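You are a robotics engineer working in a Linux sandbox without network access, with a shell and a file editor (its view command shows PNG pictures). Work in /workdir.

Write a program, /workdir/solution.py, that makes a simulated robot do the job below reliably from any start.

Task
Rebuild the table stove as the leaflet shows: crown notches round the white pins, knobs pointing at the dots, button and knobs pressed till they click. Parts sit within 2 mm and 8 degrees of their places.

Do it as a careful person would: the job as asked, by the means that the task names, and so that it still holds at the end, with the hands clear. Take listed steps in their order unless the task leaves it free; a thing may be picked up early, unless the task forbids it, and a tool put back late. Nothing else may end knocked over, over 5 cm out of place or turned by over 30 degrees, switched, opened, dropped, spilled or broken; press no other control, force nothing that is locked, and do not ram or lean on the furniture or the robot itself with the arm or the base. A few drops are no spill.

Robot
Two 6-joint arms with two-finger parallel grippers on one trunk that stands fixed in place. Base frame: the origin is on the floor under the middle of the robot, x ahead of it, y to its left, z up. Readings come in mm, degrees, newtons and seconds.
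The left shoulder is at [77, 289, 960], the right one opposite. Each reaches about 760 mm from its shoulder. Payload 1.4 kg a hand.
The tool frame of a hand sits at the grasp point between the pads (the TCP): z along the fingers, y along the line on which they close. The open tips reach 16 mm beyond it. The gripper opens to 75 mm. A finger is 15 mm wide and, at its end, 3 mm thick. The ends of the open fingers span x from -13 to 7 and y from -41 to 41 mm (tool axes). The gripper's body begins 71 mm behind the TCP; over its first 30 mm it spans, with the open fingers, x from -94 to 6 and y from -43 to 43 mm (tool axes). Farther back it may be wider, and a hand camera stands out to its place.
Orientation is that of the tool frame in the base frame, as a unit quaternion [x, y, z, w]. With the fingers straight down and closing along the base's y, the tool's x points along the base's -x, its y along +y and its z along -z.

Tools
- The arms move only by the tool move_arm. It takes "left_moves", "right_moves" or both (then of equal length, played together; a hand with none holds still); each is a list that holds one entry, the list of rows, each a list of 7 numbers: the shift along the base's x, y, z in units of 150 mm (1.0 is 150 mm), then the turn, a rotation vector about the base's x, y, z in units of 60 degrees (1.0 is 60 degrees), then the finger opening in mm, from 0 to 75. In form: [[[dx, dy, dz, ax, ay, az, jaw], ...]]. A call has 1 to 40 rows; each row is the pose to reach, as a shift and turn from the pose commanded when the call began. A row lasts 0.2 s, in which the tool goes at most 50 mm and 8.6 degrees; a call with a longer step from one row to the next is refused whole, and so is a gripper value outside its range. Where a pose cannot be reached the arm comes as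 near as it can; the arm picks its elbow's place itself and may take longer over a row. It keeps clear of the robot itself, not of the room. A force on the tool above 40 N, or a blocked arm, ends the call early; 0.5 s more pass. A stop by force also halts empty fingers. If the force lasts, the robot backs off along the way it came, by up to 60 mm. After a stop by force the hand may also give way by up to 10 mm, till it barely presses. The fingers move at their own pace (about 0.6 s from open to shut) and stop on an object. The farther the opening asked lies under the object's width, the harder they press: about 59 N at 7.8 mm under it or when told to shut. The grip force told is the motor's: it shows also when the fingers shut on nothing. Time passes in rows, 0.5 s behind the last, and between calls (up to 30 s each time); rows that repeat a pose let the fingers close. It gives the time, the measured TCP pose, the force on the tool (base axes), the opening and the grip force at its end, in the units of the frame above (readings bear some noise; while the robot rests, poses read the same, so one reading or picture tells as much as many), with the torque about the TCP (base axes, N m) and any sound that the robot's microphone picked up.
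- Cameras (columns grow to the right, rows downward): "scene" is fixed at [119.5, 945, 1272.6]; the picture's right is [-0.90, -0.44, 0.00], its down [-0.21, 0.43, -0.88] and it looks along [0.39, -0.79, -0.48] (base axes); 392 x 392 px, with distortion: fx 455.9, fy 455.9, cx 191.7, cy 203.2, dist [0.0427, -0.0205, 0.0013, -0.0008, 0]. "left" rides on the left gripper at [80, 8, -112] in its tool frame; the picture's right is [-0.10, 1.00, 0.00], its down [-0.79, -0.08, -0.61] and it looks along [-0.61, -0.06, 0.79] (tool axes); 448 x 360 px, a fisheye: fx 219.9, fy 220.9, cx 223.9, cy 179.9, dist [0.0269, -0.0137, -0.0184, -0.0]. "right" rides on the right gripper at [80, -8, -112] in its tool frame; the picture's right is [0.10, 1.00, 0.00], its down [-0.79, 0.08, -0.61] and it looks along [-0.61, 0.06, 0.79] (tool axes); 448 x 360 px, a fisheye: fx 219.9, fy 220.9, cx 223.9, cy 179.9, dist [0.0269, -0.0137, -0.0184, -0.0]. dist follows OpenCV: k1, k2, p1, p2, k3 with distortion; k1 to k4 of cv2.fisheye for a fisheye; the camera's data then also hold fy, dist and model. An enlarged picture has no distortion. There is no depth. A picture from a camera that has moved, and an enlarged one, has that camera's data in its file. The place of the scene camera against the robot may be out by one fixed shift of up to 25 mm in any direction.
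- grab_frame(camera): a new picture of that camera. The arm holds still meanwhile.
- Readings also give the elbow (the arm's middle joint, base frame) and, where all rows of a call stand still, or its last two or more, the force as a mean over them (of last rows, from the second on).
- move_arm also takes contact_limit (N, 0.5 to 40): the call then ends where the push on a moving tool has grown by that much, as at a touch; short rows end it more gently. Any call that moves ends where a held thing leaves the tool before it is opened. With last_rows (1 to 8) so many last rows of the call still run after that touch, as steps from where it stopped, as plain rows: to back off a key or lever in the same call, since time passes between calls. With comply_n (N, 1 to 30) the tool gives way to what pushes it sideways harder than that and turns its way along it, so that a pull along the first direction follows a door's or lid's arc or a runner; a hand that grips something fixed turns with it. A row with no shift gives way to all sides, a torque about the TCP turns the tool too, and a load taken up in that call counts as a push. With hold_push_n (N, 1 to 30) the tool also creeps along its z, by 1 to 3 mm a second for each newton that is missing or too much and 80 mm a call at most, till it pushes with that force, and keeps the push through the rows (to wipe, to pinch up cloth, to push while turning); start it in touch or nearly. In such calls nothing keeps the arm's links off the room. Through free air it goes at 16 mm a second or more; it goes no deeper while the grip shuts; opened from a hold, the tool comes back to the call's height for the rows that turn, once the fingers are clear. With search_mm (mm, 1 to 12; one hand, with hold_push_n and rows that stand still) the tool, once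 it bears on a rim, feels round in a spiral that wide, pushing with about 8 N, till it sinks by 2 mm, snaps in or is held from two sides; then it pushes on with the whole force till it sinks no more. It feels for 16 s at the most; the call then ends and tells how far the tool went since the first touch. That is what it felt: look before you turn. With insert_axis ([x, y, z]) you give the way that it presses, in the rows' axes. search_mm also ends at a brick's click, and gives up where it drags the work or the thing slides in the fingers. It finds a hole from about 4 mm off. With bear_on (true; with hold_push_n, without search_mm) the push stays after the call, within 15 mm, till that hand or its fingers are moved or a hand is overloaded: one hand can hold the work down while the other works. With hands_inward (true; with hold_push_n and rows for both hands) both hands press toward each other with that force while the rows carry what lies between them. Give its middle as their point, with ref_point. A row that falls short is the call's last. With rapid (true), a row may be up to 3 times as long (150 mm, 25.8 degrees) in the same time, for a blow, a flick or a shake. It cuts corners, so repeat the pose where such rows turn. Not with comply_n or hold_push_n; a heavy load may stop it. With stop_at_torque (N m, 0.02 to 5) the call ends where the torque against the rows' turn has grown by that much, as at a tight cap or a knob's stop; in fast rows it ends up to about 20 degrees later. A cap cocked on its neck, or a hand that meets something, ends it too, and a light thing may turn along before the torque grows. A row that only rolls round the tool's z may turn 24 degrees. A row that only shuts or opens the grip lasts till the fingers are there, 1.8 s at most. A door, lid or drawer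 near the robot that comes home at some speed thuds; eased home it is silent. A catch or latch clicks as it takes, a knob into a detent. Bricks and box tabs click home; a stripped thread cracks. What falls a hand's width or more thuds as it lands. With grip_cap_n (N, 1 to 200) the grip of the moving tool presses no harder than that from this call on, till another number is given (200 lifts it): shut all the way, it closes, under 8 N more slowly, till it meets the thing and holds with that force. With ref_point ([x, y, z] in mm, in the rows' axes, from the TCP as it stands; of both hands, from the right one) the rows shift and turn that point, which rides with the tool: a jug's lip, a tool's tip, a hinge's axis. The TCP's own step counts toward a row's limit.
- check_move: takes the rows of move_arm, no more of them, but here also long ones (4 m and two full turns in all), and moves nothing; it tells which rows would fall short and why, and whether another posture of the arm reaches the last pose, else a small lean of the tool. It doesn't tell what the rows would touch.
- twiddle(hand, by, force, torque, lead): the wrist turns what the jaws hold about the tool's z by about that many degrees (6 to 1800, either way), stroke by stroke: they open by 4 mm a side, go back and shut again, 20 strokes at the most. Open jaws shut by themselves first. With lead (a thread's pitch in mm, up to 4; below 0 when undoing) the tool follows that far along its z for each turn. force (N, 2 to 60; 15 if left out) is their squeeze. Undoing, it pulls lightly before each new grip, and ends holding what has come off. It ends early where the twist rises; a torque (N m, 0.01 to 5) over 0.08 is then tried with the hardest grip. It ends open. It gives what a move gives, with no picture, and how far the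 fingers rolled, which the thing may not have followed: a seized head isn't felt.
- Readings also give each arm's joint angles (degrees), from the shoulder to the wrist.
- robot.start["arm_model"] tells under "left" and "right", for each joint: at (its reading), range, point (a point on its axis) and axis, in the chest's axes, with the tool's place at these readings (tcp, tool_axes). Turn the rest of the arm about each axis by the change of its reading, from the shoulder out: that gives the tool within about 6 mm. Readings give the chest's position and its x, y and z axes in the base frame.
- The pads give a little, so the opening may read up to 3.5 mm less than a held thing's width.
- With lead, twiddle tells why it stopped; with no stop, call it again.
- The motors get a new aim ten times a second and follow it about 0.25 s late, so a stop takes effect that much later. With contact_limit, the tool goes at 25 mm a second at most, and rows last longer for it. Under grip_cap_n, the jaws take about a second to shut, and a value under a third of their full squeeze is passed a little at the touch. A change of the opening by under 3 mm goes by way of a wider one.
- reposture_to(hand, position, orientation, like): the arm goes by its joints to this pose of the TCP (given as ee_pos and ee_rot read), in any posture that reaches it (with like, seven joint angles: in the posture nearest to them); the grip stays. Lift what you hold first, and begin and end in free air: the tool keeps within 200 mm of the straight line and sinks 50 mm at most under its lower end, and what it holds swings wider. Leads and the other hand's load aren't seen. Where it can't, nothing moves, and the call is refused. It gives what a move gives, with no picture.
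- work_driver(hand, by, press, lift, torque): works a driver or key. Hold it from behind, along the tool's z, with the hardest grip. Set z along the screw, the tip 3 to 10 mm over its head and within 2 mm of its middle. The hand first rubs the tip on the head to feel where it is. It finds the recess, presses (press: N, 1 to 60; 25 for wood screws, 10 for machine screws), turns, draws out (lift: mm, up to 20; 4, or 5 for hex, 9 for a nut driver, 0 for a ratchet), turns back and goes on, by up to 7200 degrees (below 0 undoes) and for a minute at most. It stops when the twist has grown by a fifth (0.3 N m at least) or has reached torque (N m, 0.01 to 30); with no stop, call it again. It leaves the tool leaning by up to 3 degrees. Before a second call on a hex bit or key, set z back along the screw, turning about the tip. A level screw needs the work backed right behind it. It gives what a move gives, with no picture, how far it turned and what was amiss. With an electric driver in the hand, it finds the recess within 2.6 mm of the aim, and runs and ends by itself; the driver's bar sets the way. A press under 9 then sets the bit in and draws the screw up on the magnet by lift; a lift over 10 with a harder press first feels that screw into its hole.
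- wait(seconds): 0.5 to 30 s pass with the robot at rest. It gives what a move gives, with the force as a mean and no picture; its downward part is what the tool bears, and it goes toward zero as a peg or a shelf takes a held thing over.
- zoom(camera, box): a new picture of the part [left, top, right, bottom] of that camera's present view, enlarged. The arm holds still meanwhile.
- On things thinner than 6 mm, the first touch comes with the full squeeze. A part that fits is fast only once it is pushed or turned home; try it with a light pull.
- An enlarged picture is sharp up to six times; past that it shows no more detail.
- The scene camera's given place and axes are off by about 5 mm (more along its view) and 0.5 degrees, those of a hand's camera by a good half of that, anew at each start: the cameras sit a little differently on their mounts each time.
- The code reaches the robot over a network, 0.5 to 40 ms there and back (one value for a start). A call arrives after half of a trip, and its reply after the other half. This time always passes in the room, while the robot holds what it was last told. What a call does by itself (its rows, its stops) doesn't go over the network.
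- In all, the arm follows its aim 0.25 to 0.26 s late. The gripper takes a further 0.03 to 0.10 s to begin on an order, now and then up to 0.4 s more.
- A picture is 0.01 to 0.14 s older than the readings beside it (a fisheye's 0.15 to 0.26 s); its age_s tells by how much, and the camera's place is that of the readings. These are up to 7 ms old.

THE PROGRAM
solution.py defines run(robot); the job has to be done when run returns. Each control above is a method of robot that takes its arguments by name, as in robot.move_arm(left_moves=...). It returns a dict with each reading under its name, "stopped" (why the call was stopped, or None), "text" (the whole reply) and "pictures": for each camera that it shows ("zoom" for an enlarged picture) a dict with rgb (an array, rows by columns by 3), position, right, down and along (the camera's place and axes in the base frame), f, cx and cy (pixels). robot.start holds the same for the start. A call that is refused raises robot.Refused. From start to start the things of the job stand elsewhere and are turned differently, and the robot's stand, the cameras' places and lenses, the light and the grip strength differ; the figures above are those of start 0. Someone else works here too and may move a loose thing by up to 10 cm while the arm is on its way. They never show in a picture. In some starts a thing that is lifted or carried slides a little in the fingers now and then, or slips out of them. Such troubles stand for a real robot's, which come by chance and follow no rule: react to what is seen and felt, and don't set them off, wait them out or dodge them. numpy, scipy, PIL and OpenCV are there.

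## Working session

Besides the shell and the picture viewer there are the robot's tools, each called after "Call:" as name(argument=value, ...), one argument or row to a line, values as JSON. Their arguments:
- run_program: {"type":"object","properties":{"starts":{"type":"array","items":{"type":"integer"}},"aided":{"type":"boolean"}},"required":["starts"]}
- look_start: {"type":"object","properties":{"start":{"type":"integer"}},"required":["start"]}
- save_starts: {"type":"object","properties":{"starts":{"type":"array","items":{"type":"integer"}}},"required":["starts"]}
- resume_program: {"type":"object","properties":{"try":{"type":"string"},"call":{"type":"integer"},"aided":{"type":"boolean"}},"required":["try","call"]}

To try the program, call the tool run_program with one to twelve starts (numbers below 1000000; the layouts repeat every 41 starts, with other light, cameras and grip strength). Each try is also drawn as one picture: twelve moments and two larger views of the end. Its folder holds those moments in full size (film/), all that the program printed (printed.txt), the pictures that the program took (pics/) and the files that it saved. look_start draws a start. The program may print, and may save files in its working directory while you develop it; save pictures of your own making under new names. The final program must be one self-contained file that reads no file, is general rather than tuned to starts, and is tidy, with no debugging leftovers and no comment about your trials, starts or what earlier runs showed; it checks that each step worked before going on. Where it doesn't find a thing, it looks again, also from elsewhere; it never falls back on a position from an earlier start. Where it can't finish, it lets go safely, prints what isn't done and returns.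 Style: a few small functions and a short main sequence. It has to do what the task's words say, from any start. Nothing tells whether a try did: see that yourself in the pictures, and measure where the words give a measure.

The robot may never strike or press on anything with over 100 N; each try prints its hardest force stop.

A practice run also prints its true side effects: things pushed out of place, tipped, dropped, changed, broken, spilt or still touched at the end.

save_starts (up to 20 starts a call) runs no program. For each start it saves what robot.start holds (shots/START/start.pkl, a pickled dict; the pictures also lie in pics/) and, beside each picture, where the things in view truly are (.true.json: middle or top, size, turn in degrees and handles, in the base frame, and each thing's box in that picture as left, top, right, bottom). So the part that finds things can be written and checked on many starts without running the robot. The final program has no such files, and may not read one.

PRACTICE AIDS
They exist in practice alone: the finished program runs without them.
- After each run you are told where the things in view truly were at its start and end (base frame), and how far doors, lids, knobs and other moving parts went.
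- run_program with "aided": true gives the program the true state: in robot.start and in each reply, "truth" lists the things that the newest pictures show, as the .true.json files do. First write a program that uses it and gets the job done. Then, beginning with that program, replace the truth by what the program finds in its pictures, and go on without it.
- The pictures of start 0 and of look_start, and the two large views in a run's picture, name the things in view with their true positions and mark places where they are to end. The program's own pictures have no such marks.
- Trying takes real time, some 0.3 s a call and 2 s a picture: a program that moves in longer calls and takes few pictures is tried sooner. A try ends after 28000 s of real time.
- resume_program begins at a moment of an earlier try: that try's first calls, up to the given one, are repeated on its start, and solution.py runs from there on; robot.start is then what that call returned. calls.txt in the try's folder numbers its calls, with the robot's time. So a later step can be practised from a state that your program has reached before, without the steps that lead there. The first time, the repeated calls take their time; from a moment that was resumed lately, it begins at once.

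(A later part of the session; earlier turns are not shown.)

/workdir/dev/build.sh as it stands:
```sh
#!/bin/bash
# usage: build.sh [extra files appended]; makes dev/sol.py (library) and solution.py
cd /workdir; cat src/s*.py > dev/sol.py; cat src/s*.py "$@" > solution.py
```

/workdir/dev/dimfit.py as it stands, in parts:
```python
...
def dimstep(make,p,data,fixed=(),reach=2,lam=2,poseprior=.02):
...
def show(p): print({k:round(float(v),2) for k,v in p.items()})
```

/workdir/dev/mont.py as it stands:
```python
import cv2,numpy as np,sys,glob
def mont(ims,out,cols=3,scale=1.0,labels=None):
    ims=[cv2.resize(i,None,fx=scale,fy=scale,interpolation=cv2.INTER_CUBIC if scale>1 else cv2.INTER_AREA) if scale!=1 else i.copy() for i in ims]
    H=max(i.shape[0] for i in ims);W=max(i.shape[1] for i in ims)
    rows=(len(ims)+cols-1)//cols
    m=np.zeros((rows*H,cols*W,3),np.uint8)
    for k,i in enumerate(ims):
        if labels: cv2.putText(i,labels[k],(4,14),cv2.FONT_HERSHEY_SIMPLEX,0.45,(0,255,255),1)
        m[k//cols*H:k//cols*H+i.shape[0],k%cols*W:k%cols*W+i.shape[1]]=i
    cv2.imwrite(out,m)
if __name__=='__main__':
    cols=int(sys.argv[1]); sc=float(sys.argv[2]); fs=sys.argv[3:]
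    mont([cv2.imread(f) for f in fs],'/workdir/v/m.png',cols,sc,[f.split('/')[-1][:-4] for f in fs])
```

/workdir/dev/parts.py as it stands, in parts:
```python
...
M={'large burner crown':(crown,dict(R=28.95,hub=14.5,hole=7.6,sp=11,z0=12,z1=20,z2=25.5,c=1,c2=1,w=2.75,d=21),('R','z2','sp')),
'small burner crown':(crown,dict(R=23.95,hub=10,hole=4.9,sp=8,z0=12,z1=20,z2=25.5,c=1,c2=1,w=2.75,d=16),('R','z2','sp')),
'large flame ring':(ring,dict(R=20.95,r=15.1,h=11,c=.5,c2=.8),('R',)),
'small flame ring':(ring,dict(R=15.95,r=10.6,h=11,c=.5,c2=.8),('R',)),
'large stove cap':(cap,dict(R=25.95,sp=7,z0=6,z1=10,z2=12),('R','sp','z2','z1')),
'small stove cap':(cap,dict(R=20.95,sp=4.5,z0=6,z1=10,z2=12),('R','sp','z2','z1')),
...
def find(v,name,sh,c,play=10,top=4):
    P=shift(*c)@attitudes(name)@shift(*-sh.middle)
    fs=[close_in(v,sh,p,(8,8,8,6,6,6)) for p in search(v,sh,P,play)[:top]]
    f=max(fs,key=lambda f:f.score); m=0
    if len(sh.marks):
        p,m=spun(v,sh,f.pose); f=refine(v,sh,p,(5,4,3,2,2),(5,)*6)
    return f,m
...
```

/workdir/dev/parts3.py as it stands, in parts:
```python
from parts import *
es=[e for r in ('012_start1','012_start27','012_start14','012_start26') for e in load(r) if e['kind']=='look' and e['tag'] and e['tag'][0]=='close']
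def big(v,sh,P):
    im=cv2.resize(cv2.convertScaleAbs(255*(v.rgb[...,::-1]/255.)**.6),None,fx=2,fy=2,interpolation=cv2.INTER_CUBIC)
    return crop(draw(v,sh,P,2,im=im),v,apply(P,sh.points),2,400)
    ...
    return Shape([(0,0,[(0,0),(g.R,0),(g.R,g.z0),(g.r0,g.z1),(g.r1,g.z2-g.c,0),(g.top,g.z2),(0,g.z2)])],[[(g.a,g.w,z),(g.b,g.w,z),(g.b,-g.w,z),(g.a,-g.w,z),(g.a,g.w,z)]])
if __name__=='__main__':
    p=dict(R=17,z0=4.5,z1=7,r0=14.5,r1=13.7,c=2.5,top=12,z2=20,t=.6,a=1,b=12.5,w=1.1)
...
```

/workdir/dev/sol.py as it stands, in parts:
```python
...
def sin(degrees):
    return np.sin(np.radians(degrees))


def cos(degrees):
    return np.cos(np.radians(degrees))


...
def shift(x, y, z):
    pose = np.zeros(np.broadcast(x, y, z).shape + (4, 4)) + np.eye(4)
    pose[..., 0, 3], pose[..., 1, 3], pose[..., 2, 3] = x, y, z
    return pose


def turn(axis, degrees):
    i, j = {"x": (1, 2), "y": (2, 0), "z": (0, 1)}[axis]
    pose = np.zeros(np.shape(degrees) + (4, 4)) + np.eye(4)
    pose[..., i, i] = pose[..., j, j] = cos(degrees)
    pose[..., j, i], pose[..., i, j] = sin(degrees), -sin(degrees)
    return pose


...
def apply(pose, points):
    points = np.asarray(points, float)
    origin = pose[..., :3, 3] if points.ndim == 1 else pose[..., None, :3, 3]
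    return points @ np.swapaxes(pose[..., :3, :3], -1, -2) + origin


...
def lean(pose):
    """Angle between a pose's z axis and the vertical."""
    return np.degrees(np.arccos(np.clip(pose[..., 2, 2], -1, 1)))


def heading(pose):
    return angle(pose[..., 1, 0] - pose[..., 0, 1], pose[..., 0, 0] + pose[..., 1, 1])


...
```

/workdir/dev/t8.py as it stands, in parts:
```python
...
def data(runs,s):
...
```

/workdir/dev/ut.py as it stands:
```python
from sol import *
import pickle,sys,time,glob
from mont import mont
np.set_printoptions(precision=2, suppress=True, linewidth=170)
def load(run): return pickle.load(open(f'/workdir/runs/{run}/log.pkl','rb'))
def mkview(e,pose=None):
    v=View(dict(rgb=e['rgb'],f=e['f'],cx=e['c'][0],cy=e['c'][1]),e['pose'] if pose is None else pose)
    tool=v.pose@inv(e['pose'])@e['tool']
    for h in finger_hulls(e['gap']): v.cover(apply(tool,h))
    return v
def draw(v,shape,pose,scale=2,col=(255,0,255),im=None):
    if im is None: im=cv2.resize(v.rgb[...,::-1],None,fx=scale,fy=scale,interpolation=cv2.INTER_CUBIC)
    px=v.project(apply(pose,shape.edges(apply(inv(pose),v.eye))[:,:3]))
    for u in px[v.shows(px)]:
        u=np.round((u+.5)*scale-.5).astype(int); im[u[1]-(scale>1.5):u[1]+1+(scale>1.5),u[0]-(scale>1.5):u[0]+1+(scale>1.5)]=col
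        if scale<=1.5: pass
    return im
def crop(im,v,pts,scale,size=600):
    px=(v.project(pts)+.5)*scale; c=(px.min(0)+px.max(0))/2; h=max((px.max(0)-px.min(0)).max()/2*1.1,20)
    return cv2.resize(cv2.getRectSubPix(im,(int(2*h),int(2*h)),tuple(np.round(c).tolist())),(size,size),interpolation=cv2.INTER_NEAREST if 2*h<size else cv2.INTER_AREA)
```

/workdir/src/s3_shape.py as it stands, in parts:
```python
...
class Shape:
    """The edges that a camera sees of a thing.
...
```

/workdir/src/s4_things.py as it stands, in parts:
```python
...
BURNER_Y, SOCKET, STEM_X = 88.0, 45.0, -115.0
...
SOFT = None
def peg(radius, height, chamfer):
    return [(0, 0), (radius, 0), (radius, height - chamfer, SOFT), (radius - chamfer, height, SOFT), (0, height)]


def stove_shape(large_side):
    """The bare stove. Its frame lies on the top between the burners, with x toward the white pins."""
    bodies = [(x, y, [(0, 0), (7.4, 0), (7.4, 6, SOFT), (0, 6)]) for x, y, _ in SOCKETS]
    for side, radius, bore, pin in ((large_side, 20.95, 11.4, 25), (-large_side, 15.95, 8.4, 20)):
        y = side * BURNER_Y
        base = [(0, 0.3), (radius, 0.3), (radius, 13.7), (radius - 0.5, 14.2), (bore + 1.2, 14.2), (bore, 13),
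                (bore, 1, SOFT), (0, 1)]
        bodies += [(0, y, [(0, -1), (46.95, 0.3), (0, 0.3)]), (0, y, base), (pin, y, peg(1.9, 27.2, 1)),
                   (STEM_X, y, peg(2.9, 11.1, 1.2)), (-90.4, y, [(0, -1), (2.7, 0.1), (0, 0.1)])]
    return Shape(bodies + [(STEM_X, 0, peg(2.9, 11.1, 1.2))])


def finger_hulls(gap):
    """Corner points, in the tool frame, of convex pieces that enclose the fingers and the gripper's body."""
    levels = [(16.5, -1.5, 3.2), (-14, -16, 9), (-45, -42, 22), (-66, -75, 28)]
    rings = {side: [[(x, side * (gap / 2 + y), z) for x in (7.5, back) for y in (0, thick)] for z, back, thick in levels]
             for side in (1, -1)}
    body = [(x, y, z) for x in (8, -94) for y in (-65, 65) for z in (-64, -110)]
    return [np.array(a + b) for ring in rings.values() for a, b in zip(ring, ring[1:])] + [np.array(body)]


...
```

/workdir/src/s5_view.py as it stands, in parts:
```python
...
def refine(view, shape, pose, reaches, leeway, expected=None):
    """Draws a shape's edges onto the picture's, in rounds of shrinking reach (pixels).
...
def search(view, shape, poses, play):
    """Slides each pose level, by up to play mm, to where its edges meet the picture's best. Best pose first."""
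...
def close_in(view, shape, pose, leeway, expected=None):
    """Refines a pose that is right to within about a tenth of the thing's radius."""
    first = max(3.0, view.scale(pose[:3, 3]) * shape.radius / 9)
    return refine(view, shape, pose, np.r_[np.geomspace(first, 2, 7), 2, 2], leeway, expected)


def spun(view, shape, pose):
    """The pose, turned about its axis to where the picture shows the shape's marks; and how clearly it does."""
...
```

View /workdir/v/m.png

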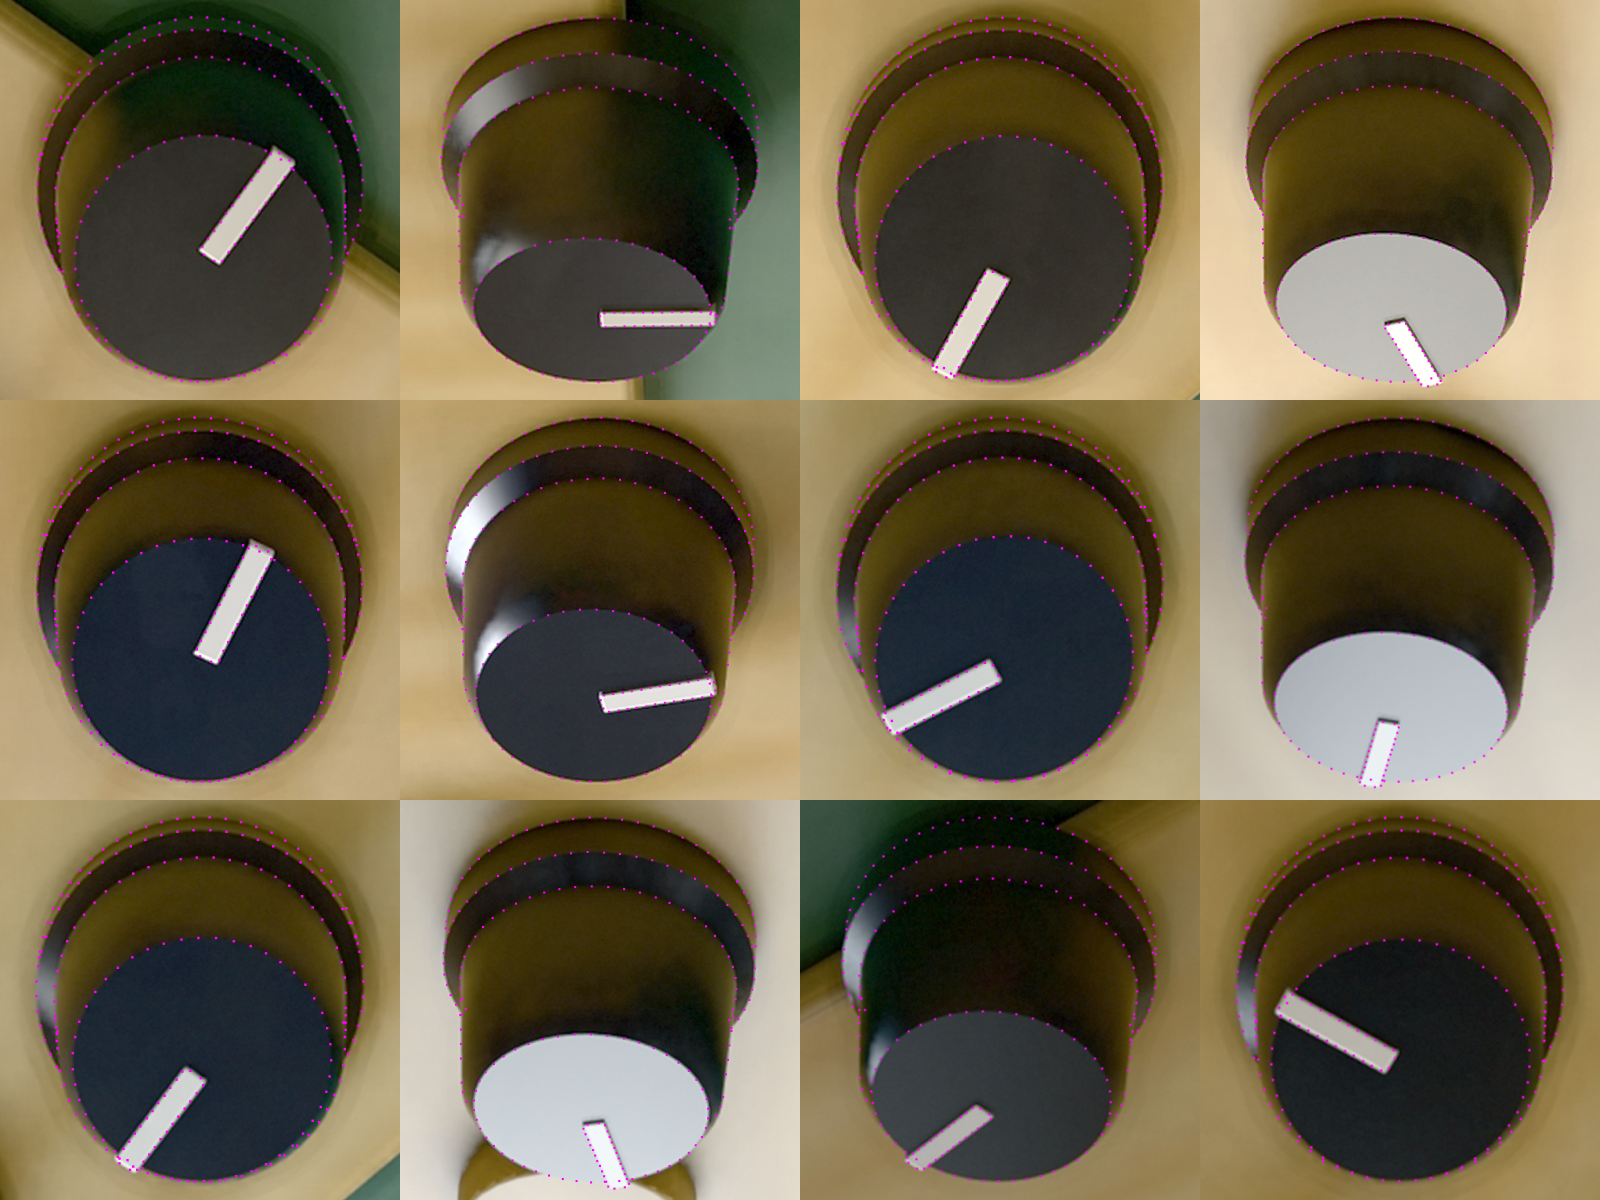

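```bash
cd /workdir/dev; cat > parts4.py <<'E'
from parts3 import *
def support(p):
    g=type('o',(),p); a=np.arange(0,361,15.)
    legs=[(g.w,apply(turn('z',k*90+45),[(g.L,0,0),(g.L,0,g.h)])) for k in range(4)]+[(g.w3,apply(turn('z',k*90+45),[(g.L,0,g.h),(g.tip,0,g.h2)])) for k in range(4)]
    return Shape(wires=legs+[(g.w2,np.c_[g.R*cos(a),g.R*sin(a),g.z+0*a])])
M['stove pan support']=(support,dict(R=63.64,z=23.5,w=2.8,w2=2.8,w3=2.8,L=63.64,h=50,h2=50,tip=30),('L',))
M['large burner crown'][1].update(z0=12.5,z1=20.5,z2=25.5,w=3,d=21,hub=14.95,c2=1,hole=7.95); M['small burner crown'][1].update(z0=12.5,z1=20.5,w=3,d=16)
ims=[]
for name in [n for n in M if any(a in n for a in sys.argv[1:])]:
    make,p,fixed=M[name]; vs=[(mkview(e),e['tag'][2]) for e in es if e['tag'][1]==name and e['tag'][3]<(6 if 'support' in name else 1)]
    for rnd in range(2):
        sh=make(p); data=[]
        for v,c in vs:
            fs=[]
            if 'support' in name: f=find(v,name,sh,c,15)[0]
            else:
              for dz in (-3,0,3):
                P=search(v,sh,shift(c[0],c[1],c[2]+dz-sh.middle[2])[None],25)[0]
                f=close_in(v,sh,P,(.3,.3,3,6,6,2))
                if len(sh.marks): f=refine(v,sh,spun(v,sh,f.pose)[0],(5,4,3,2,2),(.5,.5,5,5,5,2))
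                fs.append(f)
              f=max(fs,key=lambda f:f.score)
            if f.score>.25 and f.seen>.7: data.append((v,f.pose,c))
        if not data: break
        cs=[d[2] for d in data]; data=[d[:2] for d in data]
        for it in range(6): p,data=dimstep(make,p,data,fixed,[8,6,4,3,2,2][it],poseprior=np.tile([1,1,.1,.05,.05,.05],len(data)))
    if not data: continue
    print(name,len(vs)); show(p); sh=make(p); print([(round(float(refine(v,sh,P,(2,2),(1,)*6).score),2),round(float(P[2,3]),1),round(float(lean(P)),1)) for v,P in data])
    ims+=[big(v,sh,P) for v,P in data][:4]
mont(ims,'/workdir/v/m.png',4,1)
E
python3 parts4.py crown support cap
```

```text
large burner crown 8
{'R': 28.95, 'hub': 14.98, 'hole': 7.95, 'sp': 11.0, 'z0': 13.01, 'z1': 21.0, 'z2': 25.5, 'c': 1.0, 'c2': 1.0, 'w': 2.97, 'd': 21.03}
[(0.89, 746.2, 0.3), (0.91, 747.4, 0.3), (0.88, 738.3, 0.2), (0.87, 739.5, 0.3), (0.9, 738.3, 0.1), (0.86, 738.9, 0.4)]
small burner crown 6
{'R': 23.95, 'hub': 9.98, 'hole': 4.97, 'sp': 8.0, 'z0': 13.0, 'z1': 21.0, 'z2': 25.5, 'c': 1.01, 'c2': 1.01, 'w': 2.99, 'd': 15.94}
[(0.91, 738.4, 0.5), (0.92, 739.4, 0.6)]
large stove cap 4
{'R': 25.95, 'sp': 7.0, 'z0': 5.51, 'z1': 10.0, 'z2': 12.0}
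[(0.85, 747.3, 0.3), (0.79, 748.4, 0.4), (0.9, 748.1, 0.6), (0.32, 743.1, 0.4)]
stove pan support 16
{'R': 63.82, 'z': 21.78, 'w': 2.84, 'w2': 2.8, 'w3': 2.79, 'L': 63.64, 'h': 50.42, 'h2': 51.56, 'tip': 30.02}
[(0.66, 742.1, 5.0), (0.44, 742.1, 3.8), (0.67, 743.0, 4.6), (0.69, 742.4, 4.6), (0.67, 744.6, 4.4), (0.43, 743.1, 2.7), (0.63, 746.5, 5.5), (0.48, 745.9, 6.4), (0.67, 747.1, 0.7), (0.62, 746.7, 0.4), (0.68, 743.2, 3.0), (0.27, 743.2, 4.5), (0.65, 747.2, 0.6), (0.67, 747.6, 0.7), (0.55, 745.0, 4.2), (0.36, 743.5, 3.1)]
```

View /workdir/v/m.png

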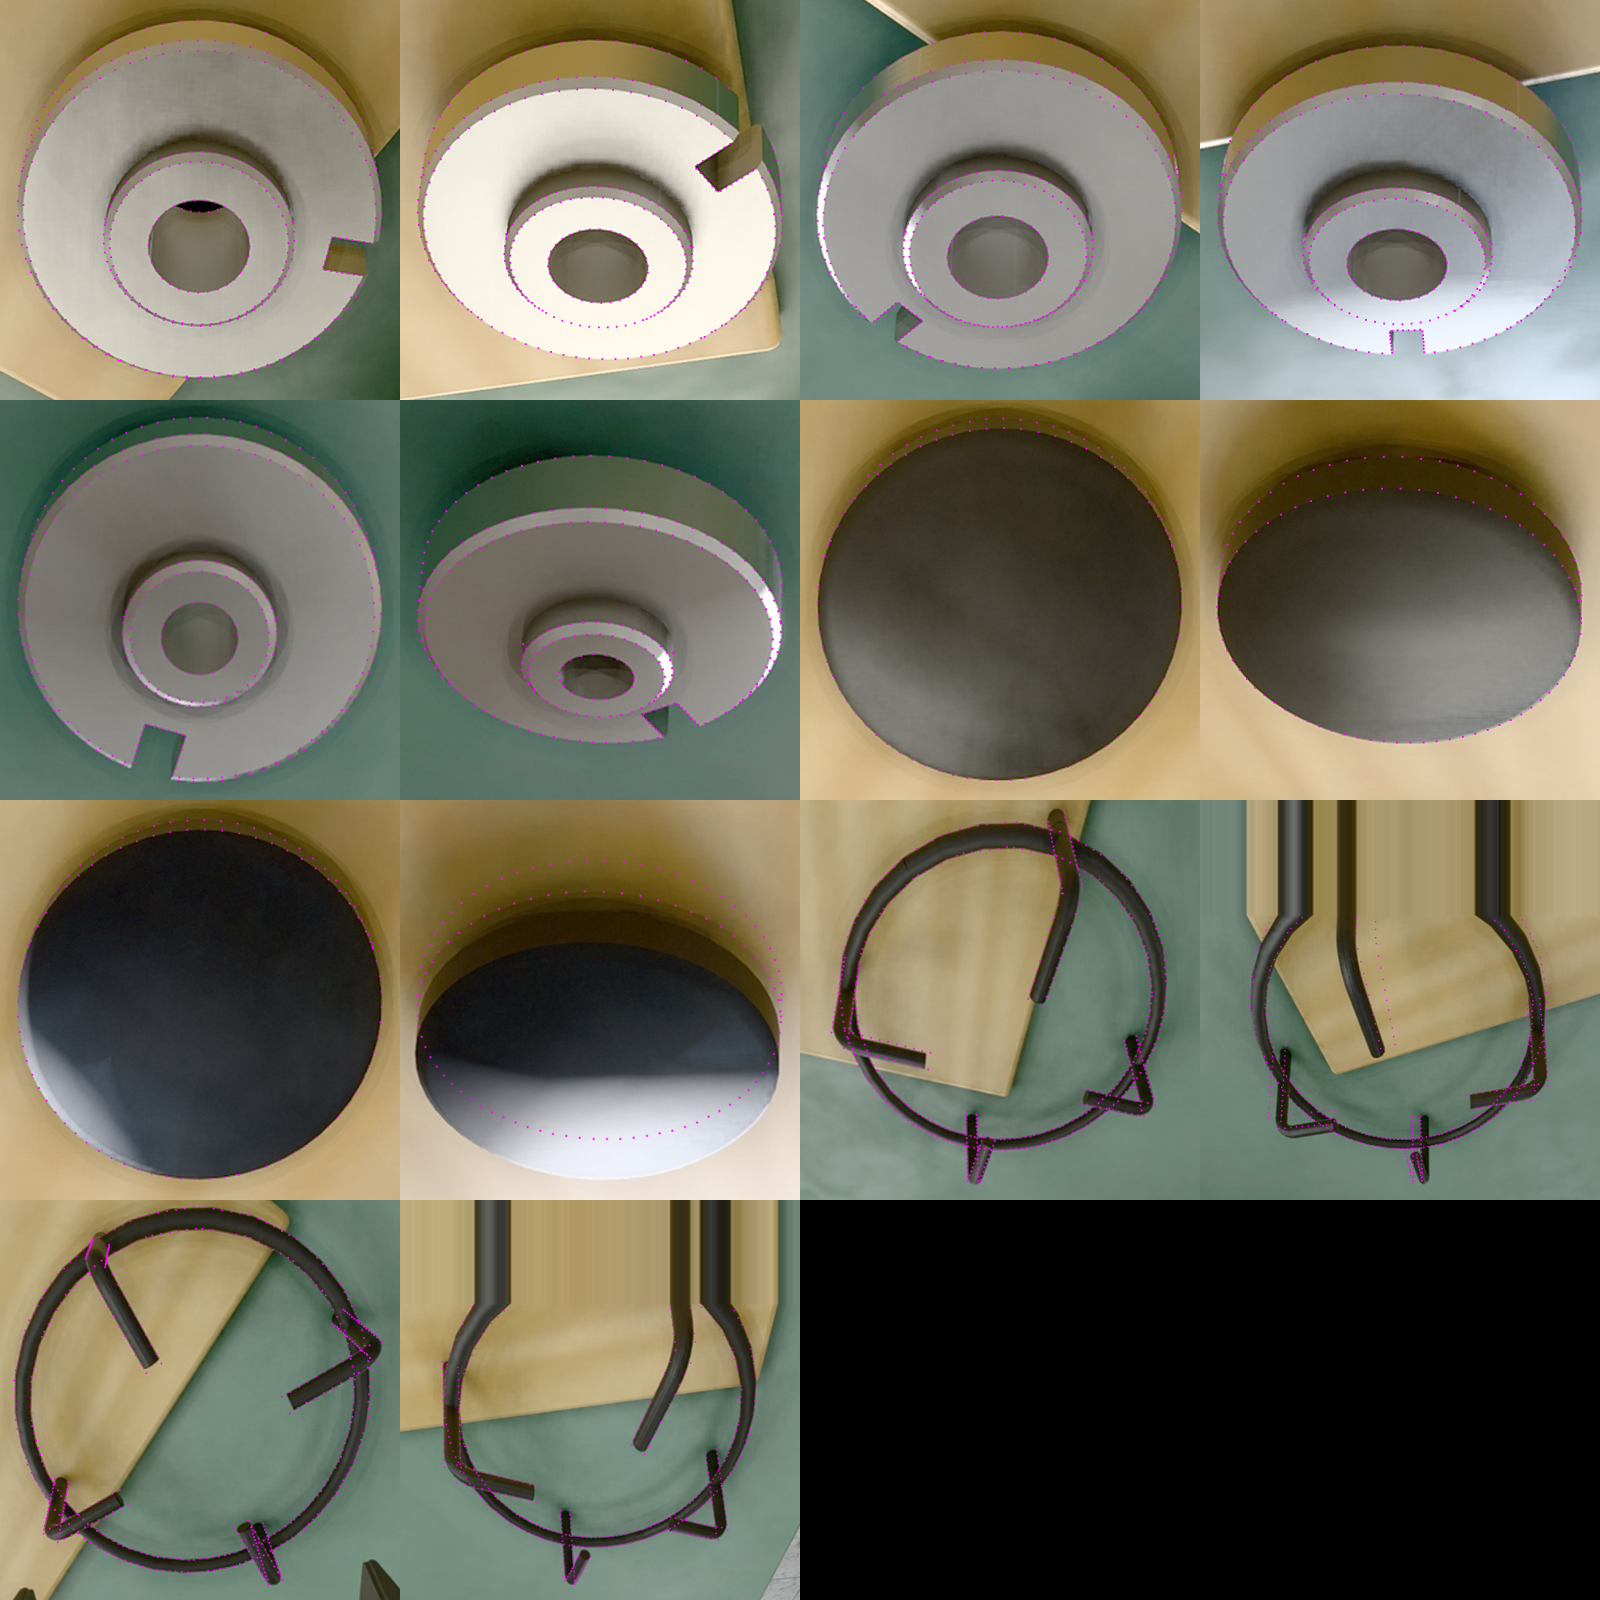

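```bash
cd /workdir; python3 - <<'E'
import json,glob
import numpy as np
seen={}
for s in range(31):
    T={}
    for f in glob.glob(f'shots/{s}/pics/*.true.json'):
        for t in json.load(open(f))['things']: T[t['name'],tuple(t['centre'])]=t
    T=list(T.values()); seen[s]=T
    sm=[t for t in T if t['name'] not in('table stove','stove leaflet','burner board','support board')]
    near=[(a['name'],b['name'],round(np.hypot(a['centre'][0]-b['centre'][0],a['centre'][1]-b['centre'][1])-a['size'][0]/2-b['size'][0]/2)) for i,a in enumerate(sm) for b in sm[:i] if np.hypot(a['centre'][0]-b['centre'][0],a['centre'][1]-b['centre'][1])-a['size'][0]/2-b['size'][0]/2<6]
    print(s,len(sm),[(t['name'][:7],t['yaw']) for t in T if 'board' in t['name'] or t['name']=='table stove'],near,[(t['name'].replace('stove ',''),t['tilt']) for t in sm if t['tilt']>12])
import pickle; pickle.dump(seen,open('dev/truths.pkl','wb'))
E
```

```text
0 11 [('table s', -90.0), ('burner ', -90.0)] [] [('small flame ring', 17)]
1 11 [('table s', -89.0), ('burner ', -90.0), ('support', -90.0)] [] [('spark button', 87)]
2 11 [('table s', -90.0), ('burner ', -90.0)] [] [('knob', 21)]
3 11 [('table s', -86.0), ('burner ', -90.0), ('support', -94.0)] [] [('large burner crown', 32)]
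4 11 [('table s', -90.0), ('burner ', -90.0)] [] [('knob', 21)]
5 11 [('table s', -90.0), ('burner ', -92.0), ('support', -97.0)] [] []
6 11 [('table s', -91.0), ('burner ', -90.0)] [] []
7 11 [('table s', -92.0), ('burner ', -90.0), ('support', -90.0)] [] [('knob', 20)]
8 11 [('table s', -86.0), ('burner ', -90.0), ('support', -92.0)] [] []
9 11 [('table s', -90.0), ('burner ', -90.0)] [] []
10 10 [('table s', -87.0), ('burner ', -90.0), ('support', -90.0)] [] []
11 11 [('table s', -90.0), ('burner ', -90.0), ('support', -90.0)] [] [('small cap', 31)]
12 11 [('table s', -93.0), ('burner ', -90.0)] [] []
13 11 [('table s', -90.0), ('burner ', -90.0)] [] [('large flame ring', 16), ('large cap', 24), ('small cap', 27)]
14 11 [('table s', -92.0), ('burner ', -90.0), ('support', -92.0)] [] []
15 11 [('table s', -91.0), ('burner ', -90.0)] [] [('large flame ring', 14), ('small flame ring', 28)]
16 11 [('table s', -87.0), ('support', -89.0), ('burner ', -90.0)] [] []
17 11 [('table s', -90.0), ('burner ', -90.0)] [] [('large cap', 23)]
18 11 [('table s', 91.0), ('burner ', -90.0)] [] []
19 11 [('table s', -178.0), ('burner ', -93.0)] [] [('small flame ring', 29)]
20 11 [('table s', -89.0), ('burner ', -90.0)] [] [('knob', 29)]
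21 11 [('table s', -87.0), ('burner ', -90.0), ('support', -90.0)] [] []
22 11 [('table s', -90.0), ('burner ', -90.0), ('support', -84.0)] [] []
23 11 [('table s', 85.0), ('burner ', -90.0), ('support', -90.0)] [] [('small flame ring', 16), ('small cap', 27)]
24 10 [('table s', -91.0)] [] [('large flame ring', 21)]
25 11 [('table s', -91.0)] [] [('large flame ring', 15)]
26 11 [('table s', -90.0), ('burner ', -90.0)] [] [('large flame ring', 13), ('large cap', 29), ('small flame ring', 21)]
27 11 [('table s', -88.0), ('burner ', -90.0)] [] [('small flame ring', 20), ('knob', 88)]
28 11 [('table s', -91.0), ('burner ', -90.0), ('support', -88.0)] [] [('large flame ring', 16)]
29 11 [('table s', -90.0), ('burner ', -90.0)] [] []
30 11 [('table s', 86.0), ('burner ', -90.0), ('support', -87.0)] [] [('large cap', 20)]
```

```bash
cd /workdir; python3 - <<'E'
s=open('src/s4_things.py').read()
new='''    return Shape(bodies + [(STEM_X, 0, peg(2.9, 11.1, 1.2))])


def crown_shape(rim, hub):
    profile = [(hub - 7.05 if hub > 12 else 4.95, 0, SOFT), (rim / 1.66 - 6.4, 0, SOFT), (rim / 1.66 - 6.4, 13, SOFT), (rim, 13), (rim, 20)]
'''
i=s.index('def finger_hulls')
kinds='''def crown_shape(rim, spigot, hub, hole):
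    profile = [(hole, 0, SOFT), (spigot, 0, SOFT), (spigot, 13, SOFT), (rim, 13), (rim, 20), (rim - 1, 21), (hub, 21, SOFT),
               (hub, 24.5), (hub - 1, 25.5), (hole, 25.5)]
    notch = [(rim - 1.2, 3, 21.05), (rim - 8, 3, 21.05), (rim - 8, -3, 21.05), (rim - 1.2, -3, 21.05)]
    return Shape([(0, 0, profile)], [notch], notch=3.3)


def ring_shape(rim, hole):
    return Shape([(0, 0, [(hole, 0), (rim, 0), (rim, 10.5, SOFT), (rim - 0.5, 11), (hole, 11)])])


def cap_shape(rim, spigot):
    dome = [(0.7 * rim, 11, SOFT), (0.35 * rim, 11.8, SOFT), (0, 12)]
    return Shape([(0, 0, [(0, 0), (spigot, 0), (spigot, 5.5, SOFT), (rim, 5.5), (rim, 10)] + dome)])


def support_shape():
    legs = [(2.8, [(x, y, 0), (x, y, 50.4), (0.47 * x, 0.47 * y, 51.2)]) for x in (SOCKET, -SOCKET) for y in (SOCKET, -SOCKET)]
    return Shape(wires=legs + [(2.8, [(63.8 * cos(a), 63.8 * sin(a), 22) for a in range(0, 361, 15)])])


def knob_shape():
    pointer = [(1, 1.2, 21.5), (13, 1.2, 21.5), (13, -1.2, 21.5), (1, -1.2, 21.5), (1, 1.2, 21.5)]
    return Shape([(0, 0, [(0, 0), (16.95, 0), (16.95, 4), (14.95, 6.1), (14, 18, SOFT), (12.45, 21), (0, 21)])], [pointer])


def button_shape():
    return Shape([(0, 0, [(0, 0), (8.5, 0, SOFT), (8.97, 0.5, SOFT), (8.97, 15, SOFT), (7.5, 17, SOFT), (0, 17)])])


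@dataclass(eq=False)
class Kind:
    name: str
    shape: Shape
    width: float    # between the fingers
    waist: float    # height at which it is gripped
    turns: int      # in how many headings it fits its seat; 0 for any
    count: int = 1


CROWNS = [Kind("large crown", crown_shape(28.95, 11, 14.95, 7.95), 58, 15, 1),
          Kind("small crown", crown_shape(23.95, 8, 9.95, 4.95), 48, 15, 1)]
RINGS = [Kind("large flame ring", ring_shape(20.95, 15.45), 42, 7.2, 0), Kind("small flame ring", ring_shape(15.95, 10.45), 32, 7.2, 0)]
CAPS = [Kind("large cap", cap_shape(25.95, 15), 52, 7.2, 0), Kind("small cap", cap_shape(20.95, 10), 42, 7.2, 0)]
SUPPORT = Kind("pan support", support_shape(), 5.6, 47, 4, 2)
KNOB = Kind("knob", knob_shape(), 28, 12, 1, 2)
BUTTON = Kind("button", button_shape(), 18, 10, 0)
KINDS = CROWNS + RINGS + CAPS + [SUPPORT, KNOB, BUTTON]


'''
s=s[:i]+kinds+s[i:]
open('src/s4_things.py','w').write(s)
E
dev/build.sh; cd dev; cat > t13.py <<'E'
from ut import *
NAMES={k.name:k for k in KINDS}
def kind_of(n): return NAMES[n.replace('burner ','').replace('stove ','').replace('spark ','')]
es=[e for r in ('012_start1','012_start27','012_start14','012_start26') for e in load(r) if e['kind']=='look' and e['tag'] and e['tag'][0]=='close']
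def attitudes(kind):
    tilts=[(0,1),(8,6)] if kind is SUPPORT else [(0,1),(11,6),(21,11),(31,15)]+[(90,24)]*(kind in (KNOB,BUTTON))
    spins=np.arange(0,90,7.5) if kind is SUPPORT else [0]
    poses=np.array([turn('z',d)@turn('y',t)@turn('z',y-d) for t,n in tilts for d in np.arange(n)*360/n for y in spins])
    return shift(0,0,744-apply(poses,kind.shape.points)[...,2].min(1))@poses
def locate(v,kind,c,play,top=10,verbose=False):
    sh=kind.shape; A=attitudes(kind); m=apply(A,sh.middle)
    P=shift(c[0]-m[:,0],c[1]-m[:,1],0)@A
    R=search(v,sh,P,play); up=[p for p in R if lean(p)<1][:1]
    fs=[close_in(v,sh,p,(6,6,8,6,6,4)) for p in R[:top]]+[close_in(v,sh,p,(.5,.5,8,6,6,4)) for p in up]
    if verbose: print('   ',np.array([f.score for f in fs]))
    f=max(fs,key=lambda f:f.score); m=0
    if len(sh.marks):
        p,m=spun(v,sh,f.pose); f=refine(v,sh,p,(5,4,3,2,2),(5,)*6)
    return f,m
if __name__=='__main__':
  ims=[]
  for e in es:
    k=kind_of(e['tag'][1]); v=mkview(e); t=time.time()
    if not any(a in k.name for a in sys.argv[1:]): continue
    f,m=locate(v,k,e['tag'][2],25)
    print(k.name,'%.2f seen %.2f m %.2f tilt %.0f/%d yaw %.0f'%(f.score,f.seen,m,lean(f.pose),e['tag'][3],(heading(f.pose)-e['tag'][4]-90+180)%360-180),(apply(f.pose,k.shape.middle)-e['tag'][2]).round(1),'%.1fs'%(time.time()-t),'BAD %d'%len(ims) if f.score<.5 else '')
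    if f.score<.5: ims.append(draw(v,k.shape,f.pose,1,im=cv2.convertScaleAbs(255*(v.rgb[...,::-1]/255.)**.6)))
  mont(ims[:20],'/workdir/v/m.png',5,.75)
E
python3 t13.py crown ring cap knob button
```

```text
small crown 0.12 seen 0.77 m 0.16 tilt 31/0 yaw 32 [ 12.6 -20.6   7. ] 0.7s BAD 0
small crown 0.22 seen 0.81 m 0.10 tilt 39/0 yaw -95 [-20.7   2.5   2.7] 0.6s BAD 1
button 0.74 seen 1.00 m 0.00 tilt 88/87 yaw -77 [-8.3  0.8 -3.6] 0.4s 
button 0.79 seen 1.00 m 0.00 tilt 86/87 yaw -78 [-5.9  0.5 -2.1] 0.4s 
large flame ring 0.55 seen 1.00 m 0.00 tilt 0/0 yaw -18 [-8.9 -0.4  2.1] 0.7s 
large flame ring 0.54 seen 1.00 m 0.00 tilt 0/0 yaw -19 [-9.   2.7  2. ] 0.6s 
large cap 0.85 seen 1.00 m 0.00 tilt 0/0 yaw -135 [-6.8  1.8 -0.8] 0.4s 
large cap 0.80 seen 1.00 m 0.00 tilt 0/0 yaw -135 [-5.9  3.   0.3] 0.4s 
knob 0.81 seen 1.00 m 0.53 tilt 0/0 yaw 1 [-6.5  2.6  0.6] 0.7s 
knob 0.81 seen 1.00 m 0.30 tilt 0/0 yaw 1 [-5.2  1.9  0.1] 0.7s 
knob 0.85 seen 1.00 m 0.49 tilt 1/0 yaw 1 [-7.2  2.9  0.6] 0.6s 
knob 0.86 seen 1.00 m 0.46 tilt 0/0 yaw 1 [-6.   3.8  1.3] 0.7s 
large crown 0.89 seen 1.00 m 0.82 tilt 0/0 yaw 0 [-6.7  0.1 -2. ] 0.8s 
large crown 0.90 seen 1.00 m 0.80 tilt 0/0 yaw 0 [-6.3  1.1 -0.8] 0.7s 
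small crown 0.90 seen 1.00 m 0.81 tilt 0/0 yaw 0 [-3.  -5.2 -1.9] 0.8s 
small crown 0.91 seen 1.00 m 0.71 tilt 1/0 yaw 0 [-0.4 -3.8 -0.8] 0.6s 
button 0.95 seen 1.00 m 0.00 tilt 1/0 yaw -50 [-1.9 -6.3  0.5] 0.2s 
button 0.92 seen 1.00 m 0.00 tilt 2/0 yaw -49 [-1.1 -6.6  1.1] 0.2s 
small flame ring 0.59 seen 1.00 m 0.00 tilt 19/20 yaw -52 [-4.3 -5.8  6. ] 0.3s 
small flame ring 0.60 seen 1.00 m 0.00 tilt 21/20 yaw -52 [-3.  -9.3  4.1] 0.3s 
knob 0.83 seen 1.00 m 0.49 tilt 1/0 yaw 0 [-3.2 -4.1  1.2] 0.4s 
knob 0.88 seen 1.00 m 0.34 tilt 0/0 yaw -0 [-1.3 -5.3  1. ] 0.4s 
large cap 0.57 seen 1.00 m 0.00 tilt 16/0 yaw 15 [-4.6 -4.  -2.1] 0.3s 
large cap 0.30 seen 1.00 m 0.00 tilt 13/0 yaw 16 [-2.6 -2.3 -4.1] 0.3s BAD 2
large flame ring 0.55 seen 1.00 m 0.00 tilt 0/0 yaw -154 [-5.4 -5.   3.5] 0.4s 
large flame ring 0.51 seen 1.00 m 0.00 tilt 0/0 yaw -154 [-2.5 -5.   1.4] 0.3s 
large crown 0.87 seen 1.00 m 0.81 tilt 0/0 yaw 0 [-3.  -1.2 -1.9] 0.4s 
large crown 0.87 seen 1.00 m 0.66 tilt 0/0 yaw 0 [-2.1 -0.3 -0.7] 0.7s 
knob 0.64 seen 1.00 m 0.00 tilt 89/88 yaw -130 [-4.8 -3.2  0.1] 0.6s 
knob 0.67 seen 1.00 m 0.05 tilt 89/88 yaw 0 [-4.3 -3.3  0.8] 0.5s 
button 0.96 seen 1.00 m 0.00 tilt 0/0 yaw -136 [-9.4  0.5 -1.5] 0.5s 
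button 0.92 seen 1.00 m 0.00 tilt 1/0 yaw -136 [-9.9  0.7 -0.8] 0.5s 
knob 0.84 seen 1.00 m 0.46 tilt 0/0 yaw 1 [-7.5  1.4 -0.3] 0.7s 
knob 0.80 seen 1.00 m 0.59 tilt 0/0 yaw 1 [-6.   1.3 -0.6] 0.7s 
knob 0.79 seen 1.00 m 0.50 tilt 1/0 yaw 0 [-5.6  0.5 -0.3] 0.7s 
knob 0.81 seen 1.00 m 0.30 tilt 0/0 yaw 2 [-5.2  1.8 -0.2] 0.6s 
large crown 0.36 seen 1.00 m 0.78 tilt 0/0 yaw -1 [-8.2 -2.6  1.4] 0.7s BAD 3
large crown 0.84 seen 1.00 m 0.79 tilt 0/0 yaw 0 [-4.7 -1.6 -1.4] 0.6s 
button 0.96 seen 1.00 m 0.00 tilt 0/0 yaw -29 [-16.6  -3.9   2.7] 0.3s 
button 0.90 seen 1.00 m 0.00 tilt 0/0 yaw -29 [-15.   -4.    2.6] 0.3s 
small crown 0.10 seen 1.00 m 0.03 tilt 7/0 yaw -165 [ -2.5 -11.9   3.9] 0.5s BAD 4
small crown 0.15 seen 0.83 m 0.01 tilt 33/0 yaw -171 [ -9.2 -12.    6.9] 0.4s BAD 5
knob 0.25 seen 1.00 m 0.00 tilt 89/0 yaw -83 [-11.8  -4.6   6.6] 0.5s BAD 6
knob 0.73 seen 1.00 m 0.46 tilt 0/0 yaw -1 [-13.   -5.8   2.7] 0.6s 
large flame ring 0.52 seen 1.00 m 0.00 tilt 12/13 yaw 71 [-16.3  -3.6   7.5] 0.6s 
large flame ring 0.47 seen 1.00 m 0.00 tilt 14/13 yaw 74 [-14.8  -6.4   5.8] 0.6s BAD 7
knob 0.80 seen 1.00 m 0.50 tilt 0/0 yaw 0 [-13.6  -4.    2.2] 0.5s 
knob 0.82 seen 1.00 m 0.44 tilt 0/0 yaw -0 [-9.6 -3.3  2.2] 0.4s 
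large crown 0.23 seen 0.82 m 0.21 tilt 18/0 yaw -37 [  4.8 -15.5  -5.8] 0.4s BAD 8
large crown 0.16 seen 1.00 m 0.10 tilt 30/0 yaw -76 [13.  13.  -0.4] 0.4s BAD 9
large cap 0.42 seen 1.00 m 0.00 tilt 24/29 yaw 79 [-12.4  -5.1  -1. ] 0.3s BAD 10
large cap 0.19 seen 1.00 m 0.00 tilt 14/29 yaw 76 [-11.6 -16.   -7.6] 0.3s BAD 11
small flame ring 0.49 seen 1.00 m 0.00 tilt 20/21 yaw -80 [-13.   -3.3   5.9] 0.4s BAD 12
small flame ring 0.49 seen 1.00 m 0.00 tilt 21/21 yaw -73 [-8.9 -5.2  5.8] 0.3s BAD 13
```

View /workdir/v/m.png

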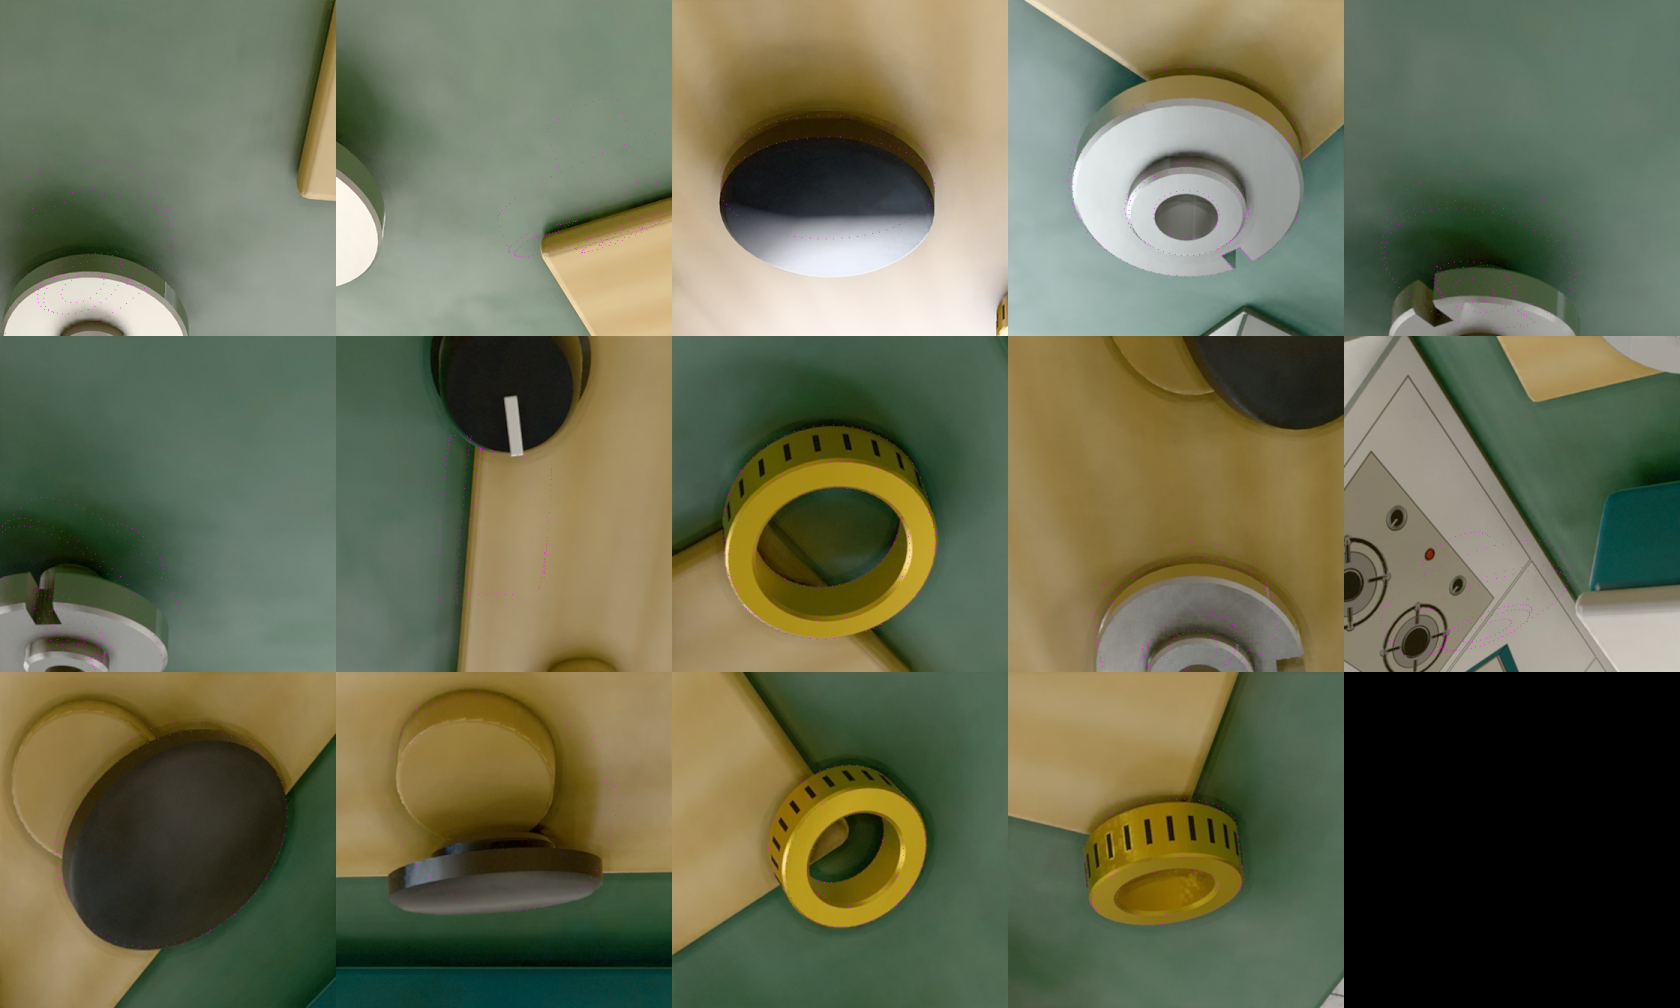

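```bash
cd /workdir/dev; cat > parts5.py <<'E'
from parts3 import *
import t13
def ring(p):
    g=type('o',(),p)
    return Shape([(0,0,[(g.r+g.c3,0,0),(g.R-g.c4,0,0),(g.R,g.c4),(g.R,g.h-g.c),(g.R-g.c,g.h),(g.r+g.c2,g.h),(g.r,g.h-g.c2),(g.r,g.c3)])])
def cap(p):
    g=type('o',(),p)
    return Shape([(0,0,[(0,0),(g.sp-1,0),(g.sp,1),(g.sp,g.z0,0),(g.R,g.z0),(g.R,g.z1),(g.R*.7,g.za,0),(g.R*.35,g.zb,0),(0,g.z2)])])
M={'large flame ring':(ring,dict(R=20.95,r=15.4,h=11,c=.5,c2=1,c3=1,c4=.1),('R',)),'small flame ring':(ring,dict(R=15.95,r=10.4,h=11,c=.5,c2=1,c3=1,c4=.1),('R',)),
'large stove cap':(cap,dict(R=25.95,sp=15,z0=5.5,z1=10,z2=12,za=11,zb=11.8),('R','z1'))}
ims=[]
for name in M:
    make,p,fixed=M[name]; k=t13.kind_of(name); vs=[(mkview(e),e['tag'][2]) for e in es if e['tag'][1]==name]
    for rnd in range(2):
        k.shape=sh=make(p); data=[]
        for v,c in vs:
            f=t13.locate(v,k,c,25,top=40 if 'cap' in name else 10)[0]
            if f.score>.25 and f.seen>.7: data.append((v,f.pose))
        for it in range(6): p,data=dimstep(make,p,data,fixed,[4,4,3,3,2,2][it],poseprior=np.tile([.1,.1,.1,.05,.05,.05],len(data)))
    print(name,len(vs)); show(p); sh=make(p); print([(round(float(refine(v,sh,P,(2,2),(1,)*6).score),2),round(float(P[2,3]),1),round(float(lean(P)),1)) for v,P in data])
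    ims+=[big(v,sh,P) for v,P in data][-4:]
mont(ims,'/workdir/v/m.png',4,1)
E
python3 parts5.py
```

```text
large flame ring 6
{'R': 20.95, 'r': 15.09, 'h': 10.71, 'c': 0.49, 'c2': 0.79, 'c3': 0.72, 'c4': -0.04}
[(0.7, 750.1, 0.4), (0.85, 750.0, 0.4), (0.73, 751.3, 0.0), (0.81, 749.5, 0.2), (0.76, 752.3, 13.0), (0.68, 751.0, 13.2)]
small flame ring 4
{'R': 15.95, 'r': 10.14, 'h': 10.47, 'c': 0.47, 'c2': 0.78, 'c3': 0.53, 'c4': 0.2}
[(0.85, 752.9, 19.7), (0.85, 750.8, 19.9), (0.82, 753.7, 20.7), (0.82, 752.3, 20.9)]
large stove cap 6
{'R': 25.95, 'sp': 14.38, 'z0': 5.48, 'z1': 10.0, 'z2': 12.0, 'za': 11.0, 'zb': 11.8}
[(0.86, 747.3, 0.4), (0.8, 748.4, 0.4), (0.9, 748.1, 0.5), (0.3, 744.0, 12.6), (0.76, 754.7, 28.7), (0.33, 753.3, 22.0)]
```

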